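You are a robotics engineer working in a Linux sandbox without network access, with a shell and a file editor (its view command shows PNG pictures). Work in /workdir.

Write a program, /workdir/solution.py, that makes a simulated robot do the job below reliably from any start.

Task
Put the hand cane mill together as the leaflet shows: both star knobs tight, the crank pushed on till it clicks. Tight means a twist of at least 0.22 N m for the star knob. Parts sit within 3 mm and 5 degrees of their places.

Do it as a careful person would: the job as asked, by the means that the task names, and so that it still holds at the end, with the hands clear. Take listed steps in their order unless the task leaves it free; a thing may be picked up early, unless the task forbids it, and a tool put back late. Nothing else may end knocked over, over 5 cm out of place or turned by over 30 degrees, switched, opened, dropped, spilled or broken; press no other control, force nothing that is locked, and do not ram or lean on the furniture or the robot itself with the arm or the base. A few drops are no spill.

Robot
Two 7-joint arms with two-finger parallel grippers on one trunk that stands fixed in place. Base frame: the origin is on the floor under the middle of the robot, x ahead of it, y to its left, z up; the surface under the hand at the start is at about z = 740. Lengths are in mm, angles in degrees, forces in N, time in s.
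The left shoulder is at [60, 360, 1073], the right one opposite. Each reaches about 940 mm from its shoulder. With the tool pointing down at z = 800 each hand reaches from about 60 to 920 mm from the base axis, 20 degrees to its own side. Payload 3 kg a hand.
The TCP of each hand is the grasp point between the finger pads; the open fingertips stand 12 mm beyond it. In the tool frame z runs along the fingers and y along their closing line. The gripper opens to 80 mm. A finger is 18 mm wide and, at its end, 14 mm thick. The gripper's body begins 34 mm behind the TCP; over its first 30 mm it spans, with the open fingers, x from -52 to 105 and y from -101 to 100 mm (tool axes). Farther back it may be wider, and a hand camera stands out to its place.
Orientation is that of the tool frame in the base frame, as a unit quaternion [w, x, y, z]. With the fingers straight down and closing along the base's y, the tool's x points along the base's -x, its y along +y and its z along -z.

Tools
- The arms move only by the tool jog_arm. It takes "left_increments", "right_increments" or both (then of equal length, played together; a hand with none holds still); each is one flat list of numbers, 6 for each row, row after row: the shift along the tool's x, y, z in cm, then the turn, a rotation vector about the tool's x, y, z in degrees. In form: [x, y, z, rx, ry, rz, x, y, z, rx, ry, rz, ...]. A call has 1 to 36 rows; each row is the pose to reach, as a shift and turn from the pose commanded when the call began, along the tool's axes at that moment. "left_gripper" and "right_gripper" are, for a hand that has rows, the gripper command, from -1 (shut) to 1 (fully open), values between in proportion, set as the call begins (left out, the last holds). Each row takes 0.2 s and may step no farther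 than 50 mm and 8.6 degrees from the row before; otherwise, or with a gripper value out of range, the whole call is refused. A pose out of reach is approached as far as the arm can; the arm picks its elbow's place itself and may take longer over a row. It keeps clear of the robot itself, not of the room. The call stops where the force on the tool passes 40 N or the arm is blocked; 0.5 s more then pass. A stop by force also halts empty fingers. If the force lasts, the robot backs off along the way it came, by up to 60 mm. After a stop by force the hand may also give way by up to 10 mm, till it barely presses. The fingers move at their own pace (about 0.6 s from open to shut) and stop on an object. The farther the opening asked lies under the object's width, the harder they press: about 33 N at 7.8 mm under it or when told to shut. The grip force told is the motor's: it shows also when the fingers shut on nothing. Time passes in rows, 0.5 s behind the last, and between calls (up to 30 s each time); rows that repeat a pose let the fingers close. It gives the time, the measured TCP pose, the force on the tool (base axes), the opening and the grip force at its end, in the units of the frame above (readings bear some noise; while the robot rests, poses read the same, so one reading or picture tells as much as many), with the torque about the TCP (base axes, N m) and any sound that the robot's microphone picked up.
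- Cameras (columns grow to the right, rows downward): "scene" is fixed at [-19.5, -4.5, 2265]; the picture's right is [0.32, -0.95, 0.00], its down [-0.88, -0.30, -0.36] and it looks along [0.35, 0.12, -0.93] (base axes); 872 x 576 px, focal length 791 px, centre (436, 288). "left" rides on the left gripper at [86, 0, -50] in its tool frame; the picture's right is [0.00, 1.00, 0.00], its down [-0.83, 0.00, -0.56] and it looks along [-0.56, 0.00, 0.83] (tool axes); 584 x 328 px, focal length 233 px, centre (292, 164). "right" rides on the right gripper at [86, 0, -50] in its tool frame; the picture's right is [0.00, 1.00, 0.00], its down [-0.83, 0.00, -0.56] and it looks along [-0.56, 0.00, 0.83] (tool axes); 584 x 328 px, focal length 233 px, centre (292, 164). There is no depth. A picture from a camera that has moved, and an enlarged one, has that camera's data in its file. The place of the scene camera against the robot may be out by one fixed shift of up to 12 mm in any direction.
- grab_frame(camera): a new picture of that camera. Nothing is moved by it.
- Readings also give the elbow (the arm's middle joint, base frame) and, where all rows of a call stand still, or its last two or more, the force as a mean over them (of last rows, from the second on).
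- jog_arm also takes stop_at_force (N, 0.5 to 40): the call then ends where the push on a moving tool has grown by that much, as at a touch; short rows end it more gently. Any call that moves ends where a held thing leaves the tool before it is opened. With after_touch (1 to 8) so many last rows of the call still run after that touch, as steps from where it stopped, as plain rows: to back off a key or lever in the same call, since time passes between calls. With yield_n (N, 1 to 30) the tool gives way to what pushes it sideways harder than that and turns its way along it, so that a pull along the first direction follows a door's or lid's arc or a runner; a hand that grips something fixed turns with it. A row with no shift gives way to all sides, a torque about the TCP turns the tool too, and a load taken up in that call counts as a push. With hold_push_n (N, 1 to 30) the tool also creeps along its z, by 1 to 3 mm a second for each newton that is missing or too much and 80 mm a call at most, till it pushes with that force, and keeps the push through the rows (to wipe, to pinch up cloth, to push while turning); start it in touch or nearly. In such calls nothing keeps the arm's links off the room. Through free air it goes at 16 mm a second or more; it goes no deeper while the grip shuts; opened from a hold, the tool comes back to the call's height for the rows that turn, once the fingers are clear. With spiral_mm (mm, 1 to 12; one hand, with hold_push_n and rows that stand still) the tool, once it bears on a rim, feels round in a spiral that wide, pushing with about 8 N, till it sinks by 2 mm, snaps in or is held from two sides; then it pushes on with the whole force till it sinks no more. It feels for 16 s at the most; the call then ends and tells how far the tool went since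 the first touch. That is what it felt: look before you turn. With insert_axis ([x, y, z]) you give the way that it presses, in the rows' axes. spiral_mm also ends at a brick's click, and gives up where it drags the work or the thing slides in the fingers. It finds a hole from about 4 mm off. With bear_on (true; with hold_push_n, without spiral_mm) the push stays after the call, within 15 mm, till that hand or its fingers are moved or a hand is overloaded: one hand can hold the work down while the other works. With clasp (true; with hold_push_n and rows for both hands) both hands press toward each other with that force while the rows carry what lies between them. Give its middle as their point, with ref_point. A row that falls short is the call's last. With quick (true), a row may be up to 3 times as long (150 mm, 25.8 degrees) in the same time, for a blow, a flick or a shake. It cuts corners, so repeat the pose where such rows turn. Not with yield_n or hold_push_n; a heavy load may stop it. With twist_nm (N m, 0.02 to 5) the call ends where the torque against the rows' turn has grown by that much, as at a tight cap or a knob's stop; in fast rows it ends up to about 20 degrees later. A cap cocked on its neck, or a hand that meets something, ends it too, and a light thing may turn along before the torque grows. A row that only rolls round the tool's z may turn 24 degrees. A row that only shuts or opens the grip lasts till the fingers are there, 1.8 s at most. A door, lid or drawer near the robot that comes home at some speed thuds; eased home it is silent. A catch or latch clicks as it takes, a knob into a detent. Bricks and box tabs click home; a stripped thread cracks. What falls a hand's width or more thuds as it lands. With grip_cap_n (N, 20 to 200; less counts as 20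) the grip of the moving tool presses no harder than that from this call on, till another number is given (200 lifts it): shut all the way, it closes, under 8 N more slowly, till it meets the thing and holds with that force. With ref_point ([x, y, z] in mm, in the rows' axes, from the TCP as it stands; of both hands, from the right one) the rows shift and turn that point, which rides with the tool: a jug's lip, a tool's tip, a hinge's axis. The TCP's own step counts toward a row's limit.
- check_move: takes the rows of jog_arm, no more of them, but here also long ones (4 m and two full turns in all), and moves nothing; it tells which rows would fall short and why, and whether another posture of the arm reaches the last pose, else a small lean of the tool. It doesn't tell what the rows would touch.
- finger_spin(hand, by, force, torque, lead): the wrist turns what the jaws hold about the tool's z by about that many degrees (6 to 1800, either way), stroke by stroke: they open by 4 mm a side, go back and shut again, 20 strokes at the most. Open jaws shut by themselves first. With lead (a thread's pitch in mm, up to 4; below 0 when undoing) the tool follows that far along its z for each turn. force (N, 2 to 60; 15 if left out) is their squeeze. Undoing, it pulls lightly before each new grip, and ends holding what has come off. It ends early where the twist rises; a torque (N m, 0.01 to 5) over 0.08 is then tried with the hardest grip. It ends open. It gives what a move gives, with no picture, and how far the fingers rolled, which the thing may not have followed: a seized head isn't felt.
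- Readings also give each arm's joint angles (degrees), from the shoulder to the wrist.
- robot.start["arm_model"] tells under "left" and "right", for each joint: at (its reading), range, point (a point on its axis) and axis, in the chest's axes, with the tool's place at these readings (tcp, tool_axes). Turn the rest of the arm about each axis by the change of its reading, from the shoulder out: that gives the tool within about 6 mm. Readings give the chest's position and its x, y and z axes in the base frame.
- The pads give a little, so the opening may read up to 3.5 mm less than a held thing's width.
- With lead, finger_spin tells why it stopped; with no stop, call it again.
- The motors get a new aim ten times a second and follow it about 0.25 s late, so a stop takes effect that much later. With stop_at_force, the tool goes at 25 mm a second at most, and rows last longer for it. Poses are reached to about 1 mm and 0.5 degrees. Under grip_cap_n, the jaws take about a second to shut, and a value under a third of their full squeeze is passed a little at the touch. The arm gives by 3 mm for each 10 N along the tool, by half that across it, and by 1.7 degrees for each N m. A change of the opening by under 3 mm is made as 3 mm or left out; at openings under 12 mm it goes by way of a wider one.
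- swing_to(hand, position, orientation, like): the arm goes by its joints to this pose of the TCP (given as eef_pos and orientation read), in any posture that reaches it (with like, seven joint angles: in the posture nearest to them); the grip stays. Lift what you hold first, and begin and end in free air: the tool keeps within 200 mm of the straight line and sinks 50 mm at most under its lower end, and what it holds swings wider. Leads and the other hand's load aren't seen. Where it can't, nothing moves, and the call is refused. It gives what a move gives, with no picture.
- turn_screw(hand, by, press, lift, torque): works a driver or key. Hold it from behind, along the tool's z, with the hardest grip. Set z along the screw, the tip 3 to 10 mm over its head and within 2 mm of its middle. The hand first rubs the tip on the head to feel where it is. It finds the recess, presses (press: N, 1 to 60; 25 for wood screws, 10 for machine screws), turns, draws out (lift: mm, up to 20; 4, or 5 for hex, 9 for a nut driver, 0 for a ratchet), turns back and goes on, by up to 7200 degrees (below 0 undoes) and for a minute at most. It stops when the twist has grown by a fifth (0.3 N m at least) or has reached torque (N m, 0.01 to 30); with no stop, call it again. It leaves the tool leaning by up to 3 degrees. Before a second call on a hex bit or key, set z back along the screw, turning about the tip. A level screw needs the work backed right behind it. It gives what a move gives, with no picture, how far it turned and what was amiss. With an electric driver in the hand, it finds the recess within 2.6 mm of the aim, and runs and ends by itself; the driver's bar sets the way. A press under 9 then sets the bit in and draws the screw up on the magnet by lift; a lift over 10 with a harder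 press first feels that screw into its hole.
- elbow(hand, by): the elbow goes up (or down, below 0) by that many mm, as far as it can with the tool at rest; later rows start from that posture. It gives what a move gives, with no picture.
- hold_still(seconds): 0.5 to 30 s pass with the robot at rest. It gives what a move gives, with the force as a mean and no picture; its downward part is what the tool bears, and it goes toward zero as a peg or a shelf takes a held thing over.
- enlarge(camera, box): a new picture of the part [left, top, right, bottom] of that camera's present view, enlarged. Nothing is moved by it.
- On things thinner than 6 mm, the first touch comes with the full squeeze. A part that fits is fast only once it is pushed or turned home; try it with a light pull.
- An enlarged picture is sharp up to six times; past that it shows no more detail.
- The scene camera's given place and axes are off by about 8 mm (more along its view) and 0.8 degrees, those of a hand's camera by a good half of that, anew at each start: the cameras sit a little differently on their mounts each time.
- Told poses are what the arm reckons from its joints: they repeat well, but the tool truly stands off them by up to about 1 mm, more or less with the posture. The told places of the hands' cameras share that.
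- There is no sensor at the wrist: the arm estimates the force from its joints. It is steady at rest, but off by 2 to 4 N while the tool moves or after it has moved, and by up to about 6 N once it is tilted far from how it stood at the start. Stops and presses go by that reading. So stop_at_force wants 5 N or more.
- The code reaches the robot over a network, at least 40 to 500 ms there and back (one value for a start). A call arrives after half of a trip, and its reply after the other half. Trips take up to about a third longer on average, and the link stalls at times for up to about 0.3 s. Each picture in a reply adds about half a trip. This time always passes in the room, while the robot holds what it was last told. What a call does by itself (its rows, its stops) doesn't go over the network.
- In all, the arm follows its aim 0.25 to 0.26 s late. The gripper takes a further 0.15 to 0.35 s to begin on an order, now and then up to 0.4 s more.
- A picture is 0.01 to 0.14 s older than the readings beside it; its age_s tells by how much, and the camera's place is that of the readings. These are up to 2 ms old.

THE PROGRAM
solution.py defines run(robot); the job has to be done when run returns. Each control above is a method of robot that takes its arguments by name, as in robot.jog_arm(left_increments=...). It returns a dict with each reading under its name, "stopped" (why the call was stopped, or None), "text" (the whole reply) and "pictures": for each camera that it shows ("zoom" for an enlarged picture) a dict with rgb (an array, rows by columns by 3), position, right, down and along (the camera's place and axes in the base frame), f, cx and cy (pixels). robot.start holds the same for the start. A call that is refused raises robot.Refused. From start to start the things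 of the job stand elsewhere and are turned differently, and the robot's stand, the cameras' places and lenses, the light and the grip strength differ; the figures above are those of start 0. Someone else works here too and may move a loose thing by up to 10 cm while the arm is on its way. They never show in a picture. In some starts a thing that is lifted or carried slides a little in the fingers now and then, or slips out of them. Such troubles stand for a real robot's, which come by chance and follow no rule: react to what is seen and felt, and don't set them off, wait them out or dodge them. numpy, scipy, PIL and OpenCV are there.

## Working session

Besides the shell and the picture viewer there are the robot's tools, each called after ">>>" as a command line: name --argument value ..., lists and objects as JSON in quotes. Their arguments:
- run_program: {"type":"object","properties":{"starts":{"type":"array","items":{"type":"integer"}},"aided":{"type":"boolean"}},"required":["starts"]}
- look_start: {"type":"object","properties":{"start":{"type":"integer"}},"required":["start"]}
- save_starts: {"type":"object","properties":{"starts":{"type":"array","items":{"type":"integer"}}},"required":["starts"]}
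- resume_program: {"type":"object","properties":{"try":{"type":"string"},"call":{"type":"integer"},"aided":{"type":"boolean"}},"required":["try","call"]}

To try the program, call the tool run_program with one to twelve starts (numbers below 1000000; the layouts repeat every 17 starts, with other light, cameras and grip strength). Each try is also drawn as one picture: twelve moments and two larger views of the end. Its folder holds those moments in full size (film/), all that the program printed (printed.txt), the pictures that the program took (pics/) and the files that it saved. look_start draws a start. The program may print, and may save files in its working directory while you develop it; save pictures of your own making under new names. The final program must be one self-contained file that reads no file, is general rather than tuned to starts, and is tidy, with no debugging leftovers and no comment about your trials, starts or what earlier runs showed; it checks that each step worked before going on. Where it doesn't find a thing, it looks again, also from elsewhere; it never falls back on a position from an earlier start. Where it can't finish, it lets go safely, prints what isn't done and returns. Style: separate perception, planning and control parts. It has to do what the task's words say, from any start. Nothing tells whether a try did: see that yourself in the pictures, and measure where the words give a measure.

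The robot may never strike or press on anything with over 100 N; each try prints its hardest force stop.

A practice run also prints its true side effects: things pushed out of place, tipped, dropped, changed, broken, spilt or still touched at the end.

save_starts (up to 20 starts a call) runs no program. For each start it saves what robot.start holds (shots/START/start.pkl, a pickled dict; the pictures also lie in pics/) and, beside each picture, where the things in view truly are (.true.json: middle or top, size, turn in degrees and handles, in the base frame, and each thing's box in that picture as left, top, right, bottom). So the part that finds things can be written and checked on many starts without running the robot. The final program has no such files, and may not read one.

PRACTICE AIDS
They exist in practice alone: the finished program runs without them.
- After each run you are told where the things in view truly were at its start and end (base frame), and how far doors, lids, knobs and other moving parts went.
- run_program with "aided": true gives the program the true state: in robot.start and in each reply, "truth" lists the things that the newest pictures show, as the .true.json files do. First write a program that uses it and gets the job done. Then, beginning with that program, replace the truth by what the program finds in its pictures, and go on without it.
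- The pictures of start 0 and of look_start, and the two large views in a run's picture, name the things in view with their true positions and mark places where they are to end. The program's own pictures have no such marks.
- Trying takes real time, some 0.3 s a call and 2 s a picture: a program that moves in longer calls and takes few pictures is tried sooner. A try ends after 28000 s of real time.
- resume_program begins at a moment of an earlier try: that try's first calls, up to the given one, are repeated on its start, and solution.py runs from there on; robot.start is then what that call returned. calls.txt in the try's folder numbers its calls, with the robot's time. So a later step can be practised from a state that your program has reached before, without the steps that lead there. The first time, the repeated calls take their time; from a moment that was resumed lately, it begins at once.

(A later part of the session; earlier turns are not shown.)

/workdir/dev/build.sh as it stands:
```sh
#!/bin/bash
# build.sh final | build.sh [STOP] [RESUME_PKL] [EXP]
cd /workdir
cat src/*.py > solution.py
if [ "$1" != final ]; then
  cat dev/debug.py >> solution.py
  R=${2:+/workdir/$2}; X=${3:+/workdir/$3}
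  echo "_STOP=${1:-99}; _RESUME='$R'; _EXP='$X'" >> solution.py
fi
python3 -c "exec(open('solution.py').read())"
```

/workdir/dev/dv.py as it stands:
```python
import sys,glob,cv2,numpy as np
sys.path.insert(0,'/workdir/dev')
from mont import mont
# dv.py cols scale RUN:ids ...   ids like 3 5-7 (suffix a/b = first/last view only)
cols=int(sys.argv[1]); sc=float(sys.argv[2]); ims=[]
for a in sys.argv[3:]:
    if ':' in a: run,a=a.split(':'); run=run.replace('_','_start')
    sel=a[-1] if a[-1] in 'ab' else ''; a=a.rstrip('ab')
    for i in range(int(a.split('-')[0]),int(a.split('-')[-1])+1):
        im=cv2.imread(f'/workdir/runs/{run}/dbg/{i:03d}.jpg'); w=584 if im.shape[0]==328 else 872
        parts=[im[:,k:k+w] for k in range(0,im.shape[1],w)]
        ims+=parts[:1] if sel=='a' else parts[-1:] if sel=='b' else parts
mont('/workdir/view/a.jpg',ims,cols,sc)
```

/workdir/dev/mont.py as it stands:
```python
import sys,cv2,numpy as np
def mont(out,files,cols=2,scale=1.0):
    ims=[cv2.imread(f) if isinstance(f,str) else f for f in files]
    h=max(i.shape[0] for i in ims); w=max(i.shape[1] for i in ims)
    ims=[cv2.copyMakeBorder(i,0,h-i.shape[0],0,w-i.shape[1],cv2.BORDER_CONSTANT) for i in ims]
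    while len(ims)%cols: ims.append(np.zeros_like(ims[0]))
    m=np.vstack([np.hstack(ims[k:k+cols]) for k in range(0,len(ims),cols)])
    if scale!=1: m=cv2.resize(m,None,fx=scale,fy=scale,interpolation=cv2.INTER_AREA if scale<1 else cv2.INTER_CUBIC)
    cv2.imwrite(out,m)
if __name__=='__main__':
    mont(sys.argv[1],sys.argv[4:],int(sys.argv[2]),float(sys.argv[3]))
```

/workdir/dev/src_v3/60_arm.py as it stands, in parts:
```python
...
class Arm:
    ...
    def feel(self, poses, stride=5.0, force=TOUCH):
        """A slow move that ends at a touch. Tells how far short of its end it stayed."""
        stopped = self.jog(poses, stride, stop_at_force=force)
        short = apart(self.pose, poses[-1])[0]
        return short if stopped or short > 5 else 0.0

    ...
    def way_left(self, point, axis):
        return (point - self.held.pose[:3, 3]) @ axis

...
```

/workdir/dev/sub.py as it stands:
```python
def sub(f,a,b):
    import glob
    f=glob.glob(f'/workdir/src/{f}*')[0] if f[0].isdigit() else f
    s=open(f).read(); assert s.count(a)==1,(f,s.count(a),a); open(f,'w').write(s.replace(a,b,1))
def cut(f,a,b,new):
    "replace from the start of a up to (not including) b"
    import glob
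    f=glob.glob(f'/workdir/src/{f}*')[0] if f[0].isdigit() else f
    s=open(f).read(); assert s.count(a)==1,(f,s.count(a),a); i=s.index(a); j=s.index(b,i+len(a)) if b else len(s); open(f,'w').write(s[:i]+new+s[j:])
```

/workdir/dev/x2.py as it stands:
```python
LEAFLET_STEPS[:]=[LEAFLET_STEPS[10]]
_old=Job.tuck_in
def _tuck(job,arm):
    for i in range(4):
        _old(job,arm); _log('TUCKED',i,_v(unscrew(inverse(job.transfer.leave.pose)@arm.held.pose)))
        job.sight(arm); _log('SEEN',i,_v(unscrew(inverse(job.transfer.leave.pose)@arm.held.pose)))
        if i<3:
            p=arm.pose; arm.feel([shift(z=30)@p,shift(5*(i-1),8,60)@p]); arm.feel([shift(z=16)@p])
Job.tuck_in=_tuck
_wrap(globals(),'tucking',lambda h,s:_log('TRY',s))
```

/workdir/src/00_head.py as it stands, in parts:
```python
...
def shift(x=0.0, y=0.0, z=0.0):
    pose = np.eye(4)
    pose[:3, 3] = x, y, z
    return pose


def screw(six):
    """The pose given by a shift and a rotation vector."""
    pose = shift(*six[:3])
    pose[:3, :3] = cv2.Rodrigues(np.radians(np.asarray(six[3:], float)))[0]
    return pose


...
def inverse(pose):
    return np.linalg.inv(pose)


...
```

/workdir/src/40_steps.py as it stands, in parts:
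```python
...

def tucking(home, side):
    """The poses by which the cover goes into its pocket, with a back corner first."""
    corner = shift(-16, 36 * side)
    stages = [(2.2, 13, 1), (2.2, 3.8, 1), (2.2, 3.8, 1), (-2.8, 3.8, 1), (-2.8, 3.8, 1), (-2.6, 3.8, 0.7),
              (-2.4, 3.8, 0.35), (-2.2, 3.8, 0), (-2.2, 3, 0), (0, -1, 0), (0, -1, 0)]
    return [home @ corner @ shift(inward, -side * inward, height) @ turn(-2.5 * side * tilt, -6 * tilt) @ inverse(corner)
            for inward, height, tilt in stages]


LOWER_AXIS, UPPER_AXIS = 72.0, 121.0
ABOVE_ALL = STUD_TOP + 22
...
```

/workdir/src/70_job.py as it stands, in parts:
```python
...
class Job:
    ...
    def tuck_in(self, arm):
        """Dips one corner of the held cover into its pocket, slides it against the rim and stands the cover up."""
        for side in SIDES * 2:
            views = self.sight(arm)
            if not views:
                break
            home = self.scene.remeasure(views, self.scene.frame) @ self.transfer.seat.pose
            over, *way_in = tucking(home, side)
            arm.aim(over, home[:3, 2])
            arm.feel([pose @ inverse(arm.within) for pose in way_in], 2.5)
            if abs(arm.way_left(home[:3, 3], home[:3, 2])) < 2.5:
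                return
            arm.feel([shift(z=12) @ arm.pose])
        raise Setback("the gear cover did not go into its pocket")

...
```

```bash
cd /workdir && grep -E "TRY|SEEN|SETB|PLAN" runs/028_start8/log.txt | tr '\n' ' ' | sed 's/!! SETBACK the gear cover did not go into its pocket/X/g; s/PLAN gear cover left//g; s/to \[590 287 749\]//g; s/w 72 lean 0//g' | cut -c600-2400; echo; sed -n '/TRY/,$p' runs/028_start7/log.txt | head -12 | cut -c1-200; tail -32 runs/028_start8/log.txt | cut -c1-200; dev/py dev/dv.py 1 1.3 028_8:9 028_8:10
```

```text
rom [394 600]  cost 9+0  TRY -1 TRY 1 X  MOVE from [394 601] to [420 -270 740] cost 3+2   seat from [420 -270]  cost 2+0  TRY -1 TRY 1 TRY -1 TRY 1 X  seat from [420 -270]  cost 4+0  TRY -1 TRY 1 TRY -1 TRY 1 X  seat from [420 -271]  cost 6+0  TRY -1 TRY 1 TRY -1 TRY 1 X  seat from [419 -271]  cost 10+0  TRY -1 TRY 1 TRY -1 TRY 1 X  MOVE from [420 -272] to [390 600 740] cost 2+3   seat from [390 600]  cost 4+0  TRY -1 TRY 1 TRY -1 TRY 1 X  seat from [389 600]  cost 6+0  TRY -1 TRY 1 TRY -1 TRY 1 SEEN 0 [0.3 -0.9 -0.4 -0.1 -0.5 0.0] TRY -1 TRY 1 SEEN 1 [1.4 -0.1 -1.0 0.2 -0.3 -0.0] TRY -1 SEEN 2 [1.2 0.2 -0.7 0.3 -0.3 0.1] TRY -1 SEEN 3 [1.3 -0.6 -0.6 -0.2 -0.3 0.1] 

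TRY -1
  73 121s l jog_a n4 {'stop_at_force': 8.0} [568.8 165.1 909.4] F [-0 -1 1] M [0.15 -0.41 -0.39] w 71.7 q [33 12 -13 132 14 33 -78] 
  74 122s l jog_a n1 {'stop_at_force': 8.0} [567.7 164.1 910.3] F [-1 -0 1] M [0.19 -0.39 -0.40] w 71.7 q [33 12 -12 132 14 33 -78] 
  75 123s l jog_a n1 {'stop_at_force': 8.0} [566.7 164.5 909.7] F [-1 -0 1] M [0.19 -0.36 -0.29] w 71.7 q [33 12 -12 132 14 32 -78] 
  76 124s l jog_a n1 {'stop_at_force': 8.0} [568.0 165.2 910.0] F [-1 0 1] M [-0.04 -0.43 -0.33] w 71.7 q [33 12 -12 132 14 33 -78] 
  77 125s l jog_a n1 {'stop_at_force': 8.0} [567.8 164.0 909.5] F [-2 1 1] M [-0.12 -0.33 -0.22] w 71.7 q [33 12 -12 132 14 33 -78] 
  78 130s l jog_a n23 {'stop_at_force': 8.0} [572.6 152.4 895.4] F [-0 2 -1] M [0.33 -0.10 -0.06] w 71.7 q [36 16 -14 126 7 38 -70] 
TUCKED 0 [-0.1 -0.6 -0.3 -0.2 0.2 0.4]
held gear c 0.49 [-0.1 -0.0 0.1 -0.1 -0.4 0.0] truth-est [0.2 0.2 0.7] tilt 1 <8>
SEEN 0 [1.7 -0.3 0.1 0.0 -0.3 0.3]
  80 133s l jog_a n14 {'stop_at_force': 8.0} [567.7 160.1 955.4] F [-2 0 -3] M [-0.21 -0.09 -0.45] w 71.7 q [35 8 -14 126 4 45 -69] 
  81 136s l jog_a n9 {'stop_at_force': 8.0} [572.7 152.1 911.4] F [0 -1 -2] M [0.23 -0.08 -0.25] w 71.7 q [35 14 -13 126 5 40 -69] 
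TUCKED 1 [1.3 -0.0 -1.2 0.3 -0.2 -0.1]
held gear c 0.44 [0.1 0.0 0.0 0.1 -0.3 -0.0] truth-est [0.2 -0.1 2.0] tilt 1 <139>
SEEN 1 [1.4 -0.1 -1.0 0.2 -0.3 -0.0]
  942 1762s l jog_a n14 {'stop_at_force': 8.0} [590.3 302.1 955.5] F [0 0 -7] M [-0.03 -0.15 -0.10] w 72.0 q [-0 8 8 126 -10 50 -73] 
  943 1764s l jog_a n9 {'stop_at_force': 8.0} [589.7 293.3 910.7] F [0 -1 -3] M [0.09 0.08 0.06] w 72.0 q [1 12 8 128 -12 43 -70] 
held gear c 0.42 [0.1 0.0 -0.0 0.0 -0.1 0.0] truth-est [0.2 0.6 2.6] tilt 1 <140>
remeasure frame True [-0.5 -0.7 -0.0 -0.0 -0.0 -0.0]
TRY -1
  945 1766s l jog_a n4 {'stop_at_force': 8.0} [585.6 307.8 911.2] F [0 -0 -3] M [-0.02 0.00 0.06] w 72.0 q [-3 10 9 132 -5 38 -78] 
  946 1767s l jog_a n1 {'stop_at_force': 8.0} [585.2 306.6 910.8] F [-0 0 -3] M [-0.10 -0.02 0.09] w 72.0 q [-3 10 9 132 -5 38 -78] 
  947 1772s l jog_a n23 {'stop_at_force': 8.0} [589.8 294.0 895.5] F [-1 0 -4] M [0.10 -0.07 0.07] w 72.0 q [1 14 8 128 -14 42 -69] 
TUCKED 2 [0.6 0.4 -0.8 0.4 -0.0 -0.1]
held gear c 0.45 [0.1 0.0 0.0 -0.0 -0.4 -0.1] truth-est [0.9 -0.3 2.7] tilt 1 <141>
SEEN 2 [1.2 0.2 -0.7 0.3 -0.3 0.1]
  949 1776s l jog_a n13 {'stop_at_force': 8.0} [594.6 302.4 955.6] F [-0 -2 -5] M [0.23 -0.10 -0.15] w 72.0 q [0 8 8 126 -11 49 -72] 
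  950 1778s l jog_a n10 {'stop_at_force': 8.0} [590.3 294.0 911.4] F [2 -1 -3] M [0.04 0.18 0.02] w 72.0 q [1 12 8 128 -13 43 -70] 
held gear c 0.42 [0.0 0.0 -0.0 0.0 0.1 0.0] truth-est [0.2 -0.3 1.6] tilt 1 <142>
remeasure frame True [-0.3 -0.6 0.0 0.0 -0.0 -0.0]
TRY -1
  952 1780s l jog_a n4 {'stop_at_force': 8.0} [585.2 307.1 911.3] F [2 -1 -3] M [0.15 0.08 -0.03] w 72.0 q [-2 10 8 132 -6 38 -77] 
  953 1781s l jog_a n1 {'stop_at_force': 8.0} [585.0 305.8 910.6] F [2 -0 -3] M [0.07 0.20 -0.01] w 72.0 q [-2 10 8 132 -6 37 -77] 
  954 1782s l jog_a n1 {'stop_at_force': 8.0} [585.0 307.3 911.1] F [2 -1 -3] M [0.10 0.10 -0.03] w 72.0 q [-2 10 8 132 -6 38 -77] 
  955 1783s l jog_a n1 {'stop_at_force': 8.0} [585.4 305.9 910.6] F [2 -0 -3] M [0.09 0.20 0.03] w 72.0 q [-2 10 8 132 -6 38 -77] 
  956 1788s l jog_a n23 {'stop_at_force': 8.0} [590.0 293.8 895.7] F [0 0 -2] M [0.10 0.14 0.02] w 72.0 q [1 14 7 128 -14 42 -69] 
TUCKED 3 [0.1 -0.8 -0.6 -0.2 0.2 -0.1]
held gear c 0.42 [0.1 0.0 -0.0 -0.1 -0.5 -0.1] truth-est [0.2 -0.2 2.6] tilt 1 <143>
SEEN 3 [1.3 -0.6 -0.6 -0.2 -0.3 0.1]
  958 1790s l jog_a n1 {'gripper': 0.98} [590.1 293.9 895.9] F [-1 -1 -2] M [0.06 -0.01 -0.05] w 78.9 q [1 14 7 128 -14 42 -69] 
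  959 1792s l jog_a n6  [592.1 283.1 965.5] F [1 -0 -3] M [0.15 0.16 -0.09] w 78.9 q [2 8 9 125 -11 52 -70] 
confirm gear c True 0.46 vis 0.92 [0.9 0.1 -0.2 -0.1 -0.0 0.2] truth-est [-0.4 -1.2 0.3] tilt 0 <144>
  962 1795s l jog_a n8  [592.3 284.9 1080.2] F [2 -1 -2] M [0.16 0.24 -0.03] w 78.9 q [-0 -2 8 120 0 62 -80] 
  963 1798s l swing n0  [99.8 689.5 1133.0] F [2 -1 -2] M [0.11 0.24 0.07] w 78.9 q [-82 -42 -1 147 -0 74 -23] 
```

View /workdir/view/a.jpg

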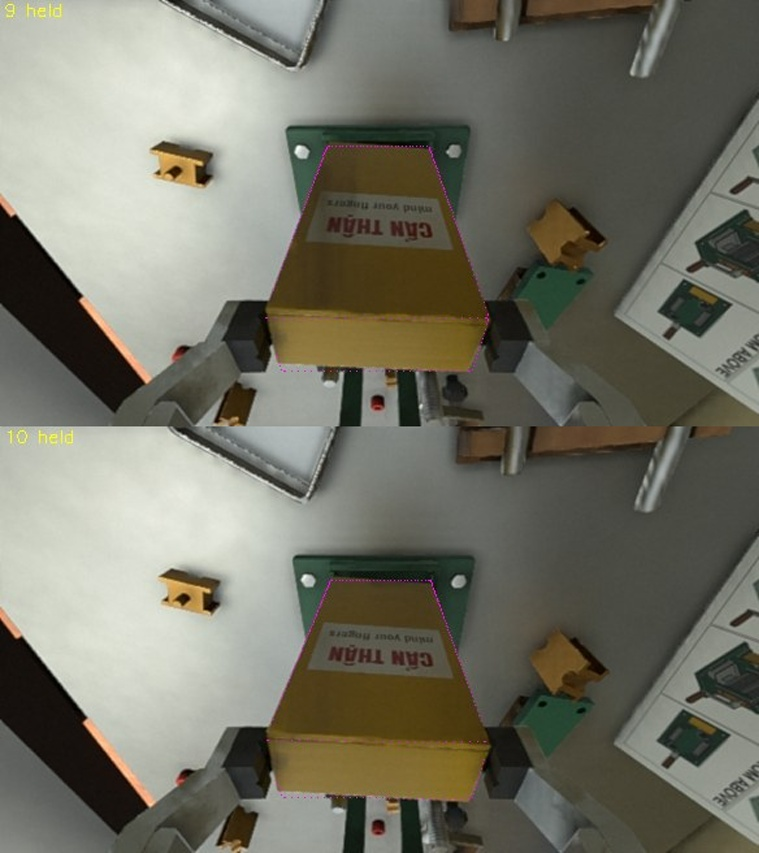

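```bash
cd /workdir && grep -E "^held|^PLAN|inspect" runs/028_start8/log.txt | sed 's/.*truth-est//' | awk '/PLAN/{printf "\n"; next}{printf "%s/%s ", $3,$5}' | tr -d ']' | cut -c1-150 | tail -8; dev/py dev/dv.py 1 1.6 028_8:143
```

```text
-0.5/0 0.2/0 
-0.5/0 -0.2/1 0.0/1 0.9/0 0.2/3 1.9/3 2.0/2 2.3/8 
-0.5/0 0.8/1 0.6/1 0.8/0 0.2/7 0.5/6 1.6/3 2.0/5 
-0.5/0 -0.7/0 -0.2/1 -0.1/0 -0.0/7 0.4/8 1.4/4 0.6/6 
-0.5/0 0.2/1 0.0/1 0.3/1 0.3/2 1.1/7 1.0/2 0.8/6 
-0.5/0 -0.4/1 
-0.5/0 -0.0/0 1.4/0 1.2/0 1.5/2 2.0/3 2.5/1 2.0/6 
-0.5/0 1.2/0 0.8/0 0.6/0 2.3/3 2.2/2 2.9/2 2.4/1 2.3/1 2.4/3 2.0/1 2.6/1 2.7/1 1.6/1 2.6/1 
```

View /workdir/view/a.jpg

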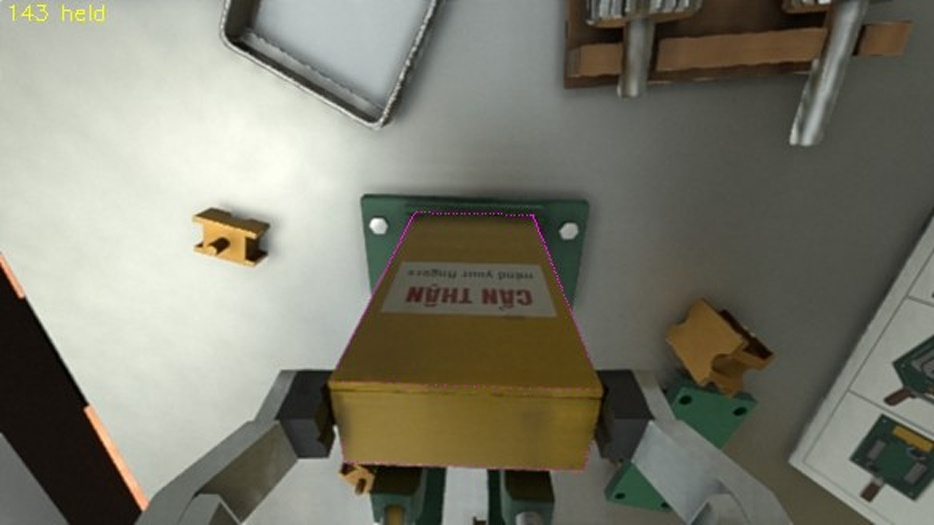

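```bash
cd /workdir && cat > /tmp/e.py <<'EOF'
from sub import *
cut('40','def tucking(home, side):','LOWER_AXIS, UPPER_AXIS = 72','''def tucking(home, side):
    """The poses by which the cover goes into its pocket: a back corner dips in first, and its foot
    is kept against the rim while it is stood up. Each stage is a shift and a turn of that corner."""
    corner = shift(-16, 36 * side)
    stages = [(3, -2.2, 13, -3, -9), (3, -2.2, 2.7, -3, -9), (-2.5, 2.5, 2.7, -3, -9), (-3, 2.2, 2.7, 0, -9),
              (-4, 1, 2.7, 0, -4.5), (-5, 0, 2, 0, 0), (0, 0, -1, 0, 0)]
    return [home @ corner @ screw([x, y * side, z, roll * side, pitch, 0]) @ inverse(corner) for x, y, z, roll, pitch in stages]


''')
cut('70','            over, *way_in = tucking(home, side)','                return\n','''            arm.feel([pose @ inverse(arm.within) for pose in tucking(home, side) for _ in range(2)], 2.5, 12)
            if arm.way_left(home[:3, 3], -home[:3, 2]) < 2.2:
''')
EOF
dev/py /tmp/e.py; cat >> dev/x2.py <<'EOF'
ATTEMPTS=5
EOF
bash dev/build.sh 99 "" dev/x2.py
```

```text
(no output)
```

>>> run_program --starts '[8,2,14,16]' --aided true

```text
start 8: the program ran to its end; ended at 254 s after 121 calls; force stops 0; side effects: none; picture: runs/029_start8/film.png
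truly, at the start (base frame, mm): juice pan middle [526.0, 415.0, 752.0], turned 153.0 degrees; pulp sieve middle [606.0, 627.0, 750.0], turned -25.0 degrees; low bearing block middle [618.0, -42.0, 749.0], turned -173.0 degrees; tall bearing block middle [752.0, 224.0, 764.0], turned 156.0 degrees; pinned bearing block middle [503.0, 51.0, 755.0], turned -136.0 degrees; rubber buffer middle [596.0, -122.0, 748.0], turned -9.0 degrees; low bearing block middle [648.0, 38.0, 749.0], turned 19.0 degrees; tall bearing block middle [391.0, -95.0, 764.0], turned 46.0 degrees; pinned bearing block middle [435.0, 277.0, 755.0], turned -105.0 degrees; rubber buffer middle [342.0, 7.0, 748.0], turned -42.0 degrees; short roller middle [651.0, 454.0, 776.0], turned 6.0 degrees; long roller middle [736.0, 450.0, 776.0], turned 6.0 degrees; bridge plate middle [759.0, 112.0, 759.0], turned -101.0 degrees; gear cover middle [791.0, 638.0, 811.0], turned 158.0 degrees; star knob middle [564.0, 88.0, 754.0], turned 168.0 degrees; star knob middle [703.0, -61.0, 754.0], turned 99.0 degrees
truly, at the end (base frame, mm): juice pan middle [526.0, 415.0, 752.0], turned 153.0 degrees; pulp sieve middle [606.0, 627.0, 750.0], turned -25.0 degrees; low bearing block middle [618.0, -42.0, 749.0], turned -173.0 degrees; tall bearing block middle [752.0, 224.0, 764.0], turned 156.0 degrees; pinned bearing block middle [503.0, 51.0, 755.0], turned -136.0 degrees; rubber buffer middle [596.0, -122.0, 748.0], turned -9.0 degrees; low bearing block middle [648.0, 38.0, 749.0], turned 19.0 degrees; tall bearing block middle [391.0, -95.0, 764.0], turned 46.0 degrees; pinned bearing block middle [435.0, 277.0, 755.0], turned -105.0 degrees; rubber buffer middle [342.0, 7.0, 748.0], turned -42.0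 degrees; short roller middle [651.0, 454.0, 776.0], turned 6.0 degrees; long roller middle [736.0, 450.0, 776.0], turned 6.0 degrees; bridge plate middle [759.0, 112.0, 759.0], turned -101.0 degrees; gear cover middle [590.0, 285.0, 821.0], turned -89.0 degrees; star knob middle [564.0, 88.0, 754.0], turned 168.0 degrees; star knob middle [703.0, -61.0, 754.0], turned 99.0 degrees
The mill is put together.
filled 1 cpu 20 wall 250 rss 193

start 2: the program ran to its end; ended at 212 s after 115 calls; force stops 0; side effects: none; picture: runs/029_start2/film.png
truly, at the start (base frame, mm): juice pan middle [450.0, 291.0, 752.0], turned -43.0 degrees; pulp sieve middle [651.0, 596.0, 750.0], turned -52.0 degrees; low bearing block middle [603.0, -355.0, 749.0], turned 15.0 degrees; tall bearing block middle [651.0, -267.0, 764.0], turned 83.0 degrees; pinned bearing block middle [822.0, -10.0, 755.0], turned -27.0 degrees; rubber buffer middle [659.0, -17.0, 748.0], turned -142.0 degrees; low bearing block middle [650.0, 30.0, 749.0], turned -103.0 degrees; tall bearing block middle [898.0, -185.0, 764.0], turned 166.0 degrees; pinned bearing block middle [498.0, -24.0, 755.0], turned -165.0 degrees; rubber buffer middle [730.0, -140.0, 748.0], turned 179.0 degrees; short roller middle [726.0, 360.0, 776.0], turned 4.0 degrees; long roller middle [811.0, 353.0, 776.0], turned 4.0 degrees; bridge plate middle [796.0, 119.0, 759.0], turned -70.0 degrees; gear cover middle [861.0, 562.0, 811.0], turned -56.0 degrees; star knob middle [690.0, -78.0, 754.0], turned -124.0 degrees; star knob middle [385.0, -149.0, 754.0], turned 118.0 degrees
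truly, at the end (base frame, mm): juice pan middle [450.0, 291.0, 752.0], turned -43.0 degrees; pulp sieve middle [651.0, 596.0, 750.0], turned -52.0 degrees; low bearing block middle [603.0, -355.0, 749.0], turned 15.0 degrees; tall bearing block middle [651.0, -267.0, 764.0], turned 83.0 degrees; pinned bearing block middle [822.0, -10.0, 755.0], turned -27.0 degrees; rubber buffer middle [659.0, -17.0, 748.0], turned -142.0 degrees; low bearing block middle [650.0, 30.0, 749.0], turned -103.0 degrees; tall bearing block middle [898.0, -185.0, 764.0], turned 166.0 degrees; pinned bearing block middle [498.0, -24.0, 755.0], turned -165.0 degrees; rubber buffer middle [730.0, -140.0, 748.0], turned 179.0 degrees; short roller middle [726.0, 360.0, 776.0], turned 4.0 degrees; long roller middle [811.0, 353.0, 776.0], turned 4.0 degrees; bridge plate middle [796.0, 119.0, 759.0], turned -70.0 degrees; gear cover middle [618.0, 262.0, 821.0], turned -93.0 degrees; star knob middle [690.0, -78.0, 754.0], turned -124.0 degrees; star knob middle [385.0, -149.0, 754.0], turned 118.0 degrees
The mill is put together.
filled 1 cpu 20 wall 222 rss 193

start 14: the program ran to its end; ended at 200 s after 97 calls; force stops 0; side effects: none; picture: runs/029_start14/film.png
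truly, at the start (base frame, mm): juice pan middle [410.0, 290.0, 752.0], turned -122.0 degrees; pulp sieve middle [376.0, 546.0, 750.0], turned 66.0 degrees; low bearing block middle [497.0, 79.0, 749.0], turned -152.0 degrees; tall bearing block middle [849.0, -83.0, 764.0], turned -91.0 degrees; pinned bearing block middle [777.0, 47.0, 755.0], turned -176.0 degrees; rubber buffer middle [490.0, 191.0, 748.0], turned 152.0 degrees; low bearing block middle [502.0, -58.0, 749.0], turned -3.0 degrees; tall bearing block middle [680.0, 59.0, 764.0], turned 14.0 degrees; pinned bearing block middle [390.0, 111.0, 755.0], turned -161.0 degrees; rubber buffer middle [674.0, 129.0, 748.0], turned 52.0 degrees; short roller middle [637.0, 508.0, 776.0], turned -9.0 degrees; long roller middle [718.0, 482.0, 776.0], turned -9.0 degrees; bridge plate middle [755.0, 226.0, 759.0], turned -101.0 degrees; gear cover middle [800.0, 656.0, 811.0], turned 34.0 degrees; star knob middle [577.0, 71.0, 754.0], turned 137.0 degrees; star knob middle [601.0, -292.0, 754.0], turned -112.0 degrees
truly, at the end (base frame, mm): juice pan middle [410.0, 290.0, 752.0], turned -122.0 degrees; pulp sieve middle [376.0, 546.0, 750.0], turned 66.0 degrees; low bearing block middle [497.0, 79.0, 749.0], turned -152.0 degrees; tall bearing block middle [849.0, -83.0, 764.0], turned -91.0 degrees; pinned bearing block middle [777.0, 47.0, 755.0], turned -176.0 degrees; rubber buffer middle [490.0, 191.0, 748.0], turned 152.0 degrees; low bearing block middle [502.0, -58.0, 749.0], turned -3.0 degrees; tall bearing block middle [680.0, 59.0, 764.0], turned 14.0 degrees; pinned bearing block middle [390.0, 111.0, 755.0], turned -161.0 degrees; rubber buffer middle [674.0, 129.0, 748.0], turned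 52.0 degrees; short roller middle [637.0, 508.0, 776.0], turned -9.0 degrees; long roller middle [718.0, 482.0, 776.0], turned -9.0 degrees; bridge plate middle [755.0, 226.0, 759.0], turned -101.0 degrees; gear cover middle [574.0, 326.0, 821.0], turned -87.0 degrees; star knob middle [577.0, 71.0, 754.0], turned 137.0 degrees; star knob middle [601.0, -292.0, 754.0], turned -112.0 degrees
The mill is put together.
filled 1 cpu 17 wall 207 rss 193

start 16: the program ran to its end; ended at 197 s after 104 calls; force stops 0; side effects: none; picture: runs/029_start16/film.png
truly, at the start (base frame, mm): juice pan middle [466.0, 344.0, 752.0], turned 78.0 degrees; pulp sieve middle [484.0, 510.0, 750.0], turned -76.0 degrees; low bearing block middle [681.0, 25.0, 749.0], turned -70.0 degrees; tall bearing block middle [822.0, -72.0, 764.0], turned 76.0 degrees; pinned bearing block middle [435.0, 164.0, 755.0], turned 168.0 degrees; low bearing block middle [708.0, -79.0, 749.0], turned 96.0 degrees; tall bearing block middle [598.0, -22.0, 764.0], turned 126.0 degrees; pinned bearing block middle [721.0, -175.0, 755.0], turned -91.0 degrees; rubber buffer middle [653.0, -272.0, 748.0], turned 159.0 degrees; short roller middle [612.0, 475.0, 776.0], turned 15.0 degrees; long roller middle [697.0, 485.0, 776.0], turned 15.0 degrees; bridge plate middle [715.0, 196.0, 759.0], turned -66.0 degrees; gear cover middle [704.0, 684.0, 811.0], turned 67.0 degrees; star knob middle [595.0, -359.0, 754.0], turned 80.0 degrees; star knob middle [393.0, -5.0, 754.0], turned -143.0 degrees; crank middle [581.0, -154.0, 753.0], turned -32.0 degrees
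truly, at the end (base frame, mm): juice pan middle [466.0, 344.0, 752.0], turned 78.0 degrees; pulp sieve middle [484.0, 510.0, 750.0], turned -76.0 degrees; low bearing block middle [681.0, 25.0, 749.0], turned -70.0 degrees; tall bearing block middle [822.0, -72.0, 764.0], turned 76.0 degrees; pinned bearing block middle [435.0, 164.0, 755.0], turned 168.0 degrees; rubber buffer middle [456.0, -301.0, 748.0], turned 136.0 degrees; low bearing block middle [708.0, -79.0, 749.0], turned 96.0 degrees; tall bearing block middle [598.0, -22.0, 764.0], turned 126.0 degrees; pinned bearing block middle [721.0, -175.0, 755.0], turned -91.0 degrees; rubber buffer middle [653.0, -272.0, 748.0], turned 159.0 degrees; short roller middle [612.0, 475.0, 776.0], turned 15.0 degrees; long roller middle [697.0, 485.0, 776.0], turned 15.0 degrees; bridge plate middle [715.0, 196.0, 759.0], turned -66.0 degrees; gear cover middle [547.0, 261.0, 821.0], turned -87.0 degrees; star knob middle [595.0, -359.0, 754.0], turned 80.0 degrees; star knob middle [393.0, -5.0, 754.0], turned -143.0 degrees
The mill is put together.
filled 1 cpu 18 wall 205 rss 192
```

```bash
cd /workdir && for s in 8 2 14 16; do echo "== $s"; grep -E "TRY|SEEN|SETB|TOUCH" runs/029_start$s/log.txt | sed 's/.*TOUCH.*/TOUCH/' | tr '\n' ' ' | cut -c1-600; echo; done; dev/py dev/p2.py 2 frame 0 1 3 8 10 11 | cut -c1-150; cat src/30_search.py | sed -n 1,178p
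```

```text
== 8
TRY -1 TOUCH TRY 1 TOUCH TRY -1 TOUCH TRY 1 SEEN 0 [0.6 -0.1 -1.4 -0.0 -0.4 -0.0] TRY -1 SEEN 1 [1.0 0.3 -0.9 0.2 -0.1 0.3] TRY -1 SEEN 2 [0.9 -0.2 -1.5 0.0 -0.2 0.0] TRY -1 SEEN 3 [1.2 -0.9 -0.8 0.3 -0.4 0.0] 

== 2
TRY -1 SEEN 0 [1.6 0.4 0.3 -0.1 -0.2 -0.0] TRY -1 SEEN 1 [1.8 0.7 0.2 0.2 0.0 0.1] TRY -1 SEEN 2 [1.7 0.6 0.4 0.1 -0.2 0.1] TRY -1 SEEN 3 [1.5 0.3 0.1 0.0 -0.4 0.2] 

== 14
TRY -1 SEEN 0 [0.7 -0.3 -0.6 0.2 -0.4 0.2] TRY -1 SEEN 1 [1.0 -0.9 -0.3 0.1 -0.4 0.2] TRY -1 SEEN 2 [0.5 -0.5 -0.2 0.0 -0.1 0.1] TRY -1 SEEN 3 [0.6 -0.6 0.0 0.0 -0.1 0.2] 

== 16
TRY -1 SEEN 0 [0.9 -0.3 -0.4 0.2 -0.0 -0.2] TRY -1 SEEN 1 [0.9 -0.1 -0.5 0.0 -0.2 -0.0] TRY -1 SEEN 2 [0.8 0.2 -0.5 0.2 -0.2 -0.0] TRY -1 SEEN 3 [1.1 -0.9 -0.4 0.1 -0.4 0.3] 

juice  0 s 10 [-159 -41] r2 0s
juice  0 s 3 [159 80] [jui:l2 w2 t0>0] l4 1s
juice  1 s 0 [-151 -61] [low:r2 w25 t0>0] FAIL 1s
juice  1 s 2 [-171 123] FAIL 0s
pulp s 0 s 9 [-150 183] r2 0s
pulp s 0 s 0 [-135 -74] r2 0s
pulp s 1 s 0 [159 65] [lon:l2 w44 t0>2] [sho:l2 w44 t0>2] [bri:r5 w58 t6>6] FAIL 1s
pulp s 1 s 4 [-155 149] [low:r3 w38 t0>0] FAIL 1s
short  0 s 1 [-133 -84] l12 0s
short  0 s 8 [-68 182] l2 0s
bridge 0 s 0 [-157 50] r2 0s
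bridge 0 s 8 [-120 -86] [sta:r9 w32 t30>30] FAIL 6s
gear c 0 s 8 [77 -93] [gea:l2 w72 t0>0] l3 0s
gear c 0 s 9 [-150 107] l16 0s
gear c 1 s 5 [-109 -136] [gea:r6 w72 t30>60] l3 0s
gear c 1 s 7 [113 -138] [gea:l8 w72 t42>48] l2 0s
gear c 2 s 4 [-129 125] [gea:r9 w32 t36>36] l2 1s
gear c 2 s 3 [-151 10] [gea:r8 w32 t30>60] l2 0s
gear c 3 s 4 [37 -103] [gea:r6 w72 t30>60] l4 0s
gear c 3 s 9 [-113 155] [gea:l6 w72 t30>60] l6 0s
gear c 4 s 2 [-85 -97] [gea:l8 w32 t30>60] l3 0s
gear c 4 s 2 [-96 -138] [gea:l8 w32 t30>60] l2 0s
gear c 5 s 0 [-151 -145] [gea:r6 w72 t24>60] [gea:l6 w72 t30>60] l3 1s
gear c 5 s 8 [146 64] [gea:l7 w72 t36>54] [gea:r7 w72 t30>60] l2 1s
crank 0 s 2 [114 -20] l6 0s
crank 0 s 2 [-164 71] l6 0s
crank 1 s 9 [-111 106] l5 0s
crank 1 s 10 [119 90] l5 0s


FAIR_MATCH, SHARP_MATCH = 0.22, 0.6
FIXED = 0.001
WITHIN_REACH = Shape([box((150, 950), 850, 2000)])


def grown(mask, pixels):
    side = 2 * int(round(pixels)) + 1
    return cv2.dilate(mask, np.ones((side, side), np.uint8))


def tint_score(view, kind, pose, others=()):
    """The share of a thing's picture that has its tint, less the share of its surroundings that has."""
    free = view.silhouette([*view.blockers, *others]) == 0
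    whole, inside = (view.silhouette([(kind.shape, pose)], tint) for tint in (..., kind.tint))
    margin = min(2 + 4 * view.scale(pose[:3, 3]), 20)
    tinted = view.tinted(kind.tint)
    columns, rows = np.round(view.project(view.face(kind.shape, pose, kind.tint, others, 150))).astype(int).T
    inner, outer = tinted[rows, columns], tinted[free & (grown(inside, margin) > grown(whole, 1))]
    return (inner.sum() + 2) / (len(inner) + 3) - outer.sum() / (len(outer) + 0.1 * inside.sum() + 5)


def rated(views, kind, pose, others=()):
    """A thing at a pose, rated by how well the views agree with it."""
    agreement = np.concatenate([EdgeMatch(view, kind.shape, pose, 1, others).agreement() for view in views])
    score = agreement.sum() / (len(agreement) + 5)
    if kind.tint:
        score *= ramp(np.mean([tint_score(view, kind, pose, others) for view in views]), -0.3, 0.9)
    return Thing(kind, pose, score, len(agreement) * score ** 1.7)


def plain_stretch(view, frame):
    """The pixels of bare table top: the plain grey stretch on which the frame stands."""
    redness, yellowness, _ = view.hues
    rough = (cv2.blur(np.max(view.bearings, axis=0), (3, 3)) > 70) | (abs(redness) > 0.18) | (abs(yellowness) > 0.35)
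    _, labels = cv2.connectedComponents(1 - grown(np.uint8(rough), 3), connectivity=4)
    beside = labels[(grown(view.silhouette([frame.solid]), 30) > 0) & (labels > 0)]
    return np.uint8(labels == np.bincount(beside).argmax())


def hull_pixels(mask):
    return cv2.convexHull(cv2.findNonZero(np.uint8(mask)))[:, 0]


def table_top(view, plain):
    rim = view.on_level(hull_pixels(plain), TABLE)
    return Shape([Piece(np.vstack([rim - (0, 0, 1000), rim + (0, 0, 1000)]))])


def strangers(view, plain, known):
    """The room that unknown things on the table may take up."""
    rest = cv2.fillConvexPoly(np.zeros_like(plain), hull_pixels(plain), 1)
    rest[(grown(plain, 3) > 0) | (grown(view.silhouette([*view.blockers, *known]), 8) > 0)] = 0
    count, labels = cv2.connectedComponents(cv2.morphologyEx(rest, cv2.MORPH_OPEN, np.ones((19, 19), np.uint8)))
    outlines = [hull_pixels(labels == label) for label in range(1, count)]
    return [(Shape([Piece(np.vstack([view.on_level(outline, TABLE + z) for z in (0, 120)]))], 6.0), np.eye(4))
            for outline in outlines]


def blobs(views, kind, others, table, heights, most):
    """Points where the views have a patch of a kind's size and tint, or of edges, that the others don't explain."""
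    radius = kind.patch[1]
    step = max(radius / 6, 3)
    ground = np.stack(np.meshgrid(np.arange(150, 1250, step), np.arange(-900, 1000, step), TABLE, indexing="ij"), -1)[:, :, 0]
    signs = []
    for view in views:
        sign = view.tinted(kind.tint) if kind.tint else np.max(view.bearings, axis=0) / np.float32(100)
        sign = sign * (grown(view.silhouette([*view.blockers, *others]), 3) == 0)
        signs.append(cv2.GaussianBlur(sign, (0, 0), np.clip(view.scale(ground).min() * step / 2, 0.5, 4)))
    layers = []
    for height in heights:
        flat = np.mean([sample(sign, view.project(ground + (0, 0, height))) for sign, view in zip(signs, views)], axis=0)
        layers.append(cv2.GaussianBlur(flat, (0, 0), 0.6 * radius / step) - cv2.GaussianBlur(flat, (0, 0), 1.5 * radius / step))
    contrast = np.max(layers, axis=0)
    ground[..., 2] += np.take(heights, np.argmax(layers, axis=0))
    peaks = (contrast == grown(contrast, radius / step / 1.5)) & (contrast > 0.04)
    spots = ground[peaks][np.argsort(-contrast[peaks])]
    return spots[(table.clearance(spots) < -12) & (WITHIN_REACH.clearance(spots) < 0)][:most]


def sweep(view, kind, poses, radius, step, others=(), most=3):
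    """The likeliest few of some poses, each tried at all level shifts within a radius."""
    across = np.arange(-(radius // step), radius // step + 1) * step
    shifts = np.array([(x, y, 0) for x in across for y in across if np.hypot(x, y) <= radius])
    blur = np.clip(step * view.scale(poses[0][:3, 3]), 1, 16)
    bearings = np.array([cv2.GaussianBlur(grown(edges, blur / 2), (0, 0), blur / 2) for edges in view.bearings])
    tinted = view.tinted(kind.tint) if kind.tint else None

    def cells(points):
        pixels = np.clip(np.round(view.project(points + shifts[:, None])).astype(int), 0, view.size - 1)
        return pixels[..., 1], pixels[..., 0]

    tried = []
    for pose in poses:
        points, _, normals = view.outline(kind.shape, pose, others, 160)
        bearing = np.round(np.arctan2(normals[:, 1], normals[:, 0]) / np.pi * BEARINGS).astype(int) % BEARINGS
        scores = bearings[(bearing, *cells(points))].sum(1) / 255 / (len(points) + 5)
        if kind.tint:
            face = view.face(kind.shape, pose, kind.tint, others)
            scores += 0.4 * tinted[cells(face)].sum(1) / (len(face) + 1)
        tried += [(scores[k], shift(*shifts[k]) @ pose) for k in np.argsort(-scores)[:3]]
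    chosen = []
    for _, pose in sorted(tried, key=lambda entry: -entry[0]):
        if len(chosen) < most and all(displacement(kind.shape, pose, other) > 2.5 * step for other in chosen):
            chosen.append(pose)
    return chosen


def displacement(shape, first, second):
    """How far the corner that moves most goes between two poses."""
    return np.linalg.norm(apply(first, shape.corners) - apply(second, shape.corners), axis=1).max()


def standing_slack(level, angle=10):
    return [level, level, FIXED, FIXED, FIXED, angle]


def best(things):
    return max(things, key=lambda thing: thing.evidence)


def search(views, kind, guess, radius, span=360, others=(), free=False):
    """The best match for a thing within a radius of a guess and a span of turns about the vertical.
    Unless it is free, it keeps the height and the tilt of the guess."""
    spot, span = apply(guess, kind.patch[0]), min(span, kind.span(guess))
    step = max(kind.shape.radius / 18, 1.5 / views[-1].scale(spot), 1.5)
    farthest = np.linalg.norm((apply(guess, kind.shape.corners) - spot)[:, :2], axis=1).max()
    count = int(np.radians(span) * farthest / step / 3)
    poses = [shift(*spot) @ turn(z=k * span / (2 * count + 1)) @ shift(*-spot) @ guess for k in range(-count, count + 1)]
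    slack, reach = ([8, 8, 8, 15, 15, 15], 4 * step) if free else (standing_slack(3 * step, min(span, 10)), 2 * step)
    fitted = [fit(views, kind.shape, pose, slack, reach, others, shift(*apply(pose, kind.shape.middle)))
              for pose in sweep(views[-1], kind, poses, radius, step, others)]
    return best(rated(views, kind, pose, others) for pose in fitted)


def recognise(views, kind, spot, lies, others):
    """Matches for a thing that lies over the table in each of some ways, where the last view shows a spot."""
    for lie in lies:
        middle = apply(lie, kind.patch[0])
        guess = shift(*views[-1].on_level(views[-1].project(spot), TABLE + middle[2]) - middle) @ lie
        yield search(views, kind, guess, 6 + 0.4 * kind.patch[1], others=others)


def recognise_askew(views, kind, spot, others):
    """Matches for a thing at a spot that may lie on or against something, from views of several sides."""
    for tilt in (*kind.rests, *map(tipped, BALL)):
        guess = shift(*spot - apply(tilt, kind.patch[0])) @ tilt
        yield search(views, kind, guess, 6 + 0.3 * kind.patch[1], others=others, free=True)


def reconsider(views, seen, kinds, others):
    """A match, unless the views clearly favour one of its likes at the same place or itself turned round."""
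    middle = seen.kind.shape.middle
    turned = [seen.pose @ shift(*middle) @ turn(*half_turn) @ shift(*-middle) for half_turn in 180 * np.eye(3)]
    rival = best([rated(views, kind, seen.pose, others) for kind in kinds]
                 + [rated(views, seen.kind, pose, others) for pose in turned])
    return rival if rival.evidence > 1.08 * seen.evidence else seen


def survey(overview, close_up, wanted, known, table, tumbled=False):
    """Finds things of the wanted kinds, which may look alike, each at a spot of its own."""
    others = [thing.solid for thing in known]
    kinds = list(dict.fromkeys(wanted))
    height = apply(kinds[0].lies[0], kinds[0].patch[0])[2]
    rows = []
    for spot in blobs([overview], kinds[0], others, table, [height], len(wanted) + 10):
        view = close_up(overview, spot, 2 * max(kind.shape.radius for kind in kinds))
        found = {kind: best(recognise([view], kind, spot, kind.lies if tumbled else kind.lies[:1], others)) for kind in kinds}
        row = [replace(found[kind]) for kind in wanted]
        if best(row).convinces and all(np.linalg.norm(row[0].spot - earlier[0].spot) > 22 for earlier in rows):
            rows.append(row)
        if sum(best(row).score > 1.3 * kinds[0].chance for row in rows) >= len(wanted):
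            break
    if not rows:
        return []
    pairs = linear_sum_assignment([[np.log1p(thing.evidence) for thing in row] for row in rows], maximize=True)
    return [rows[i][j] for i, j in zip(*pairs)]
```

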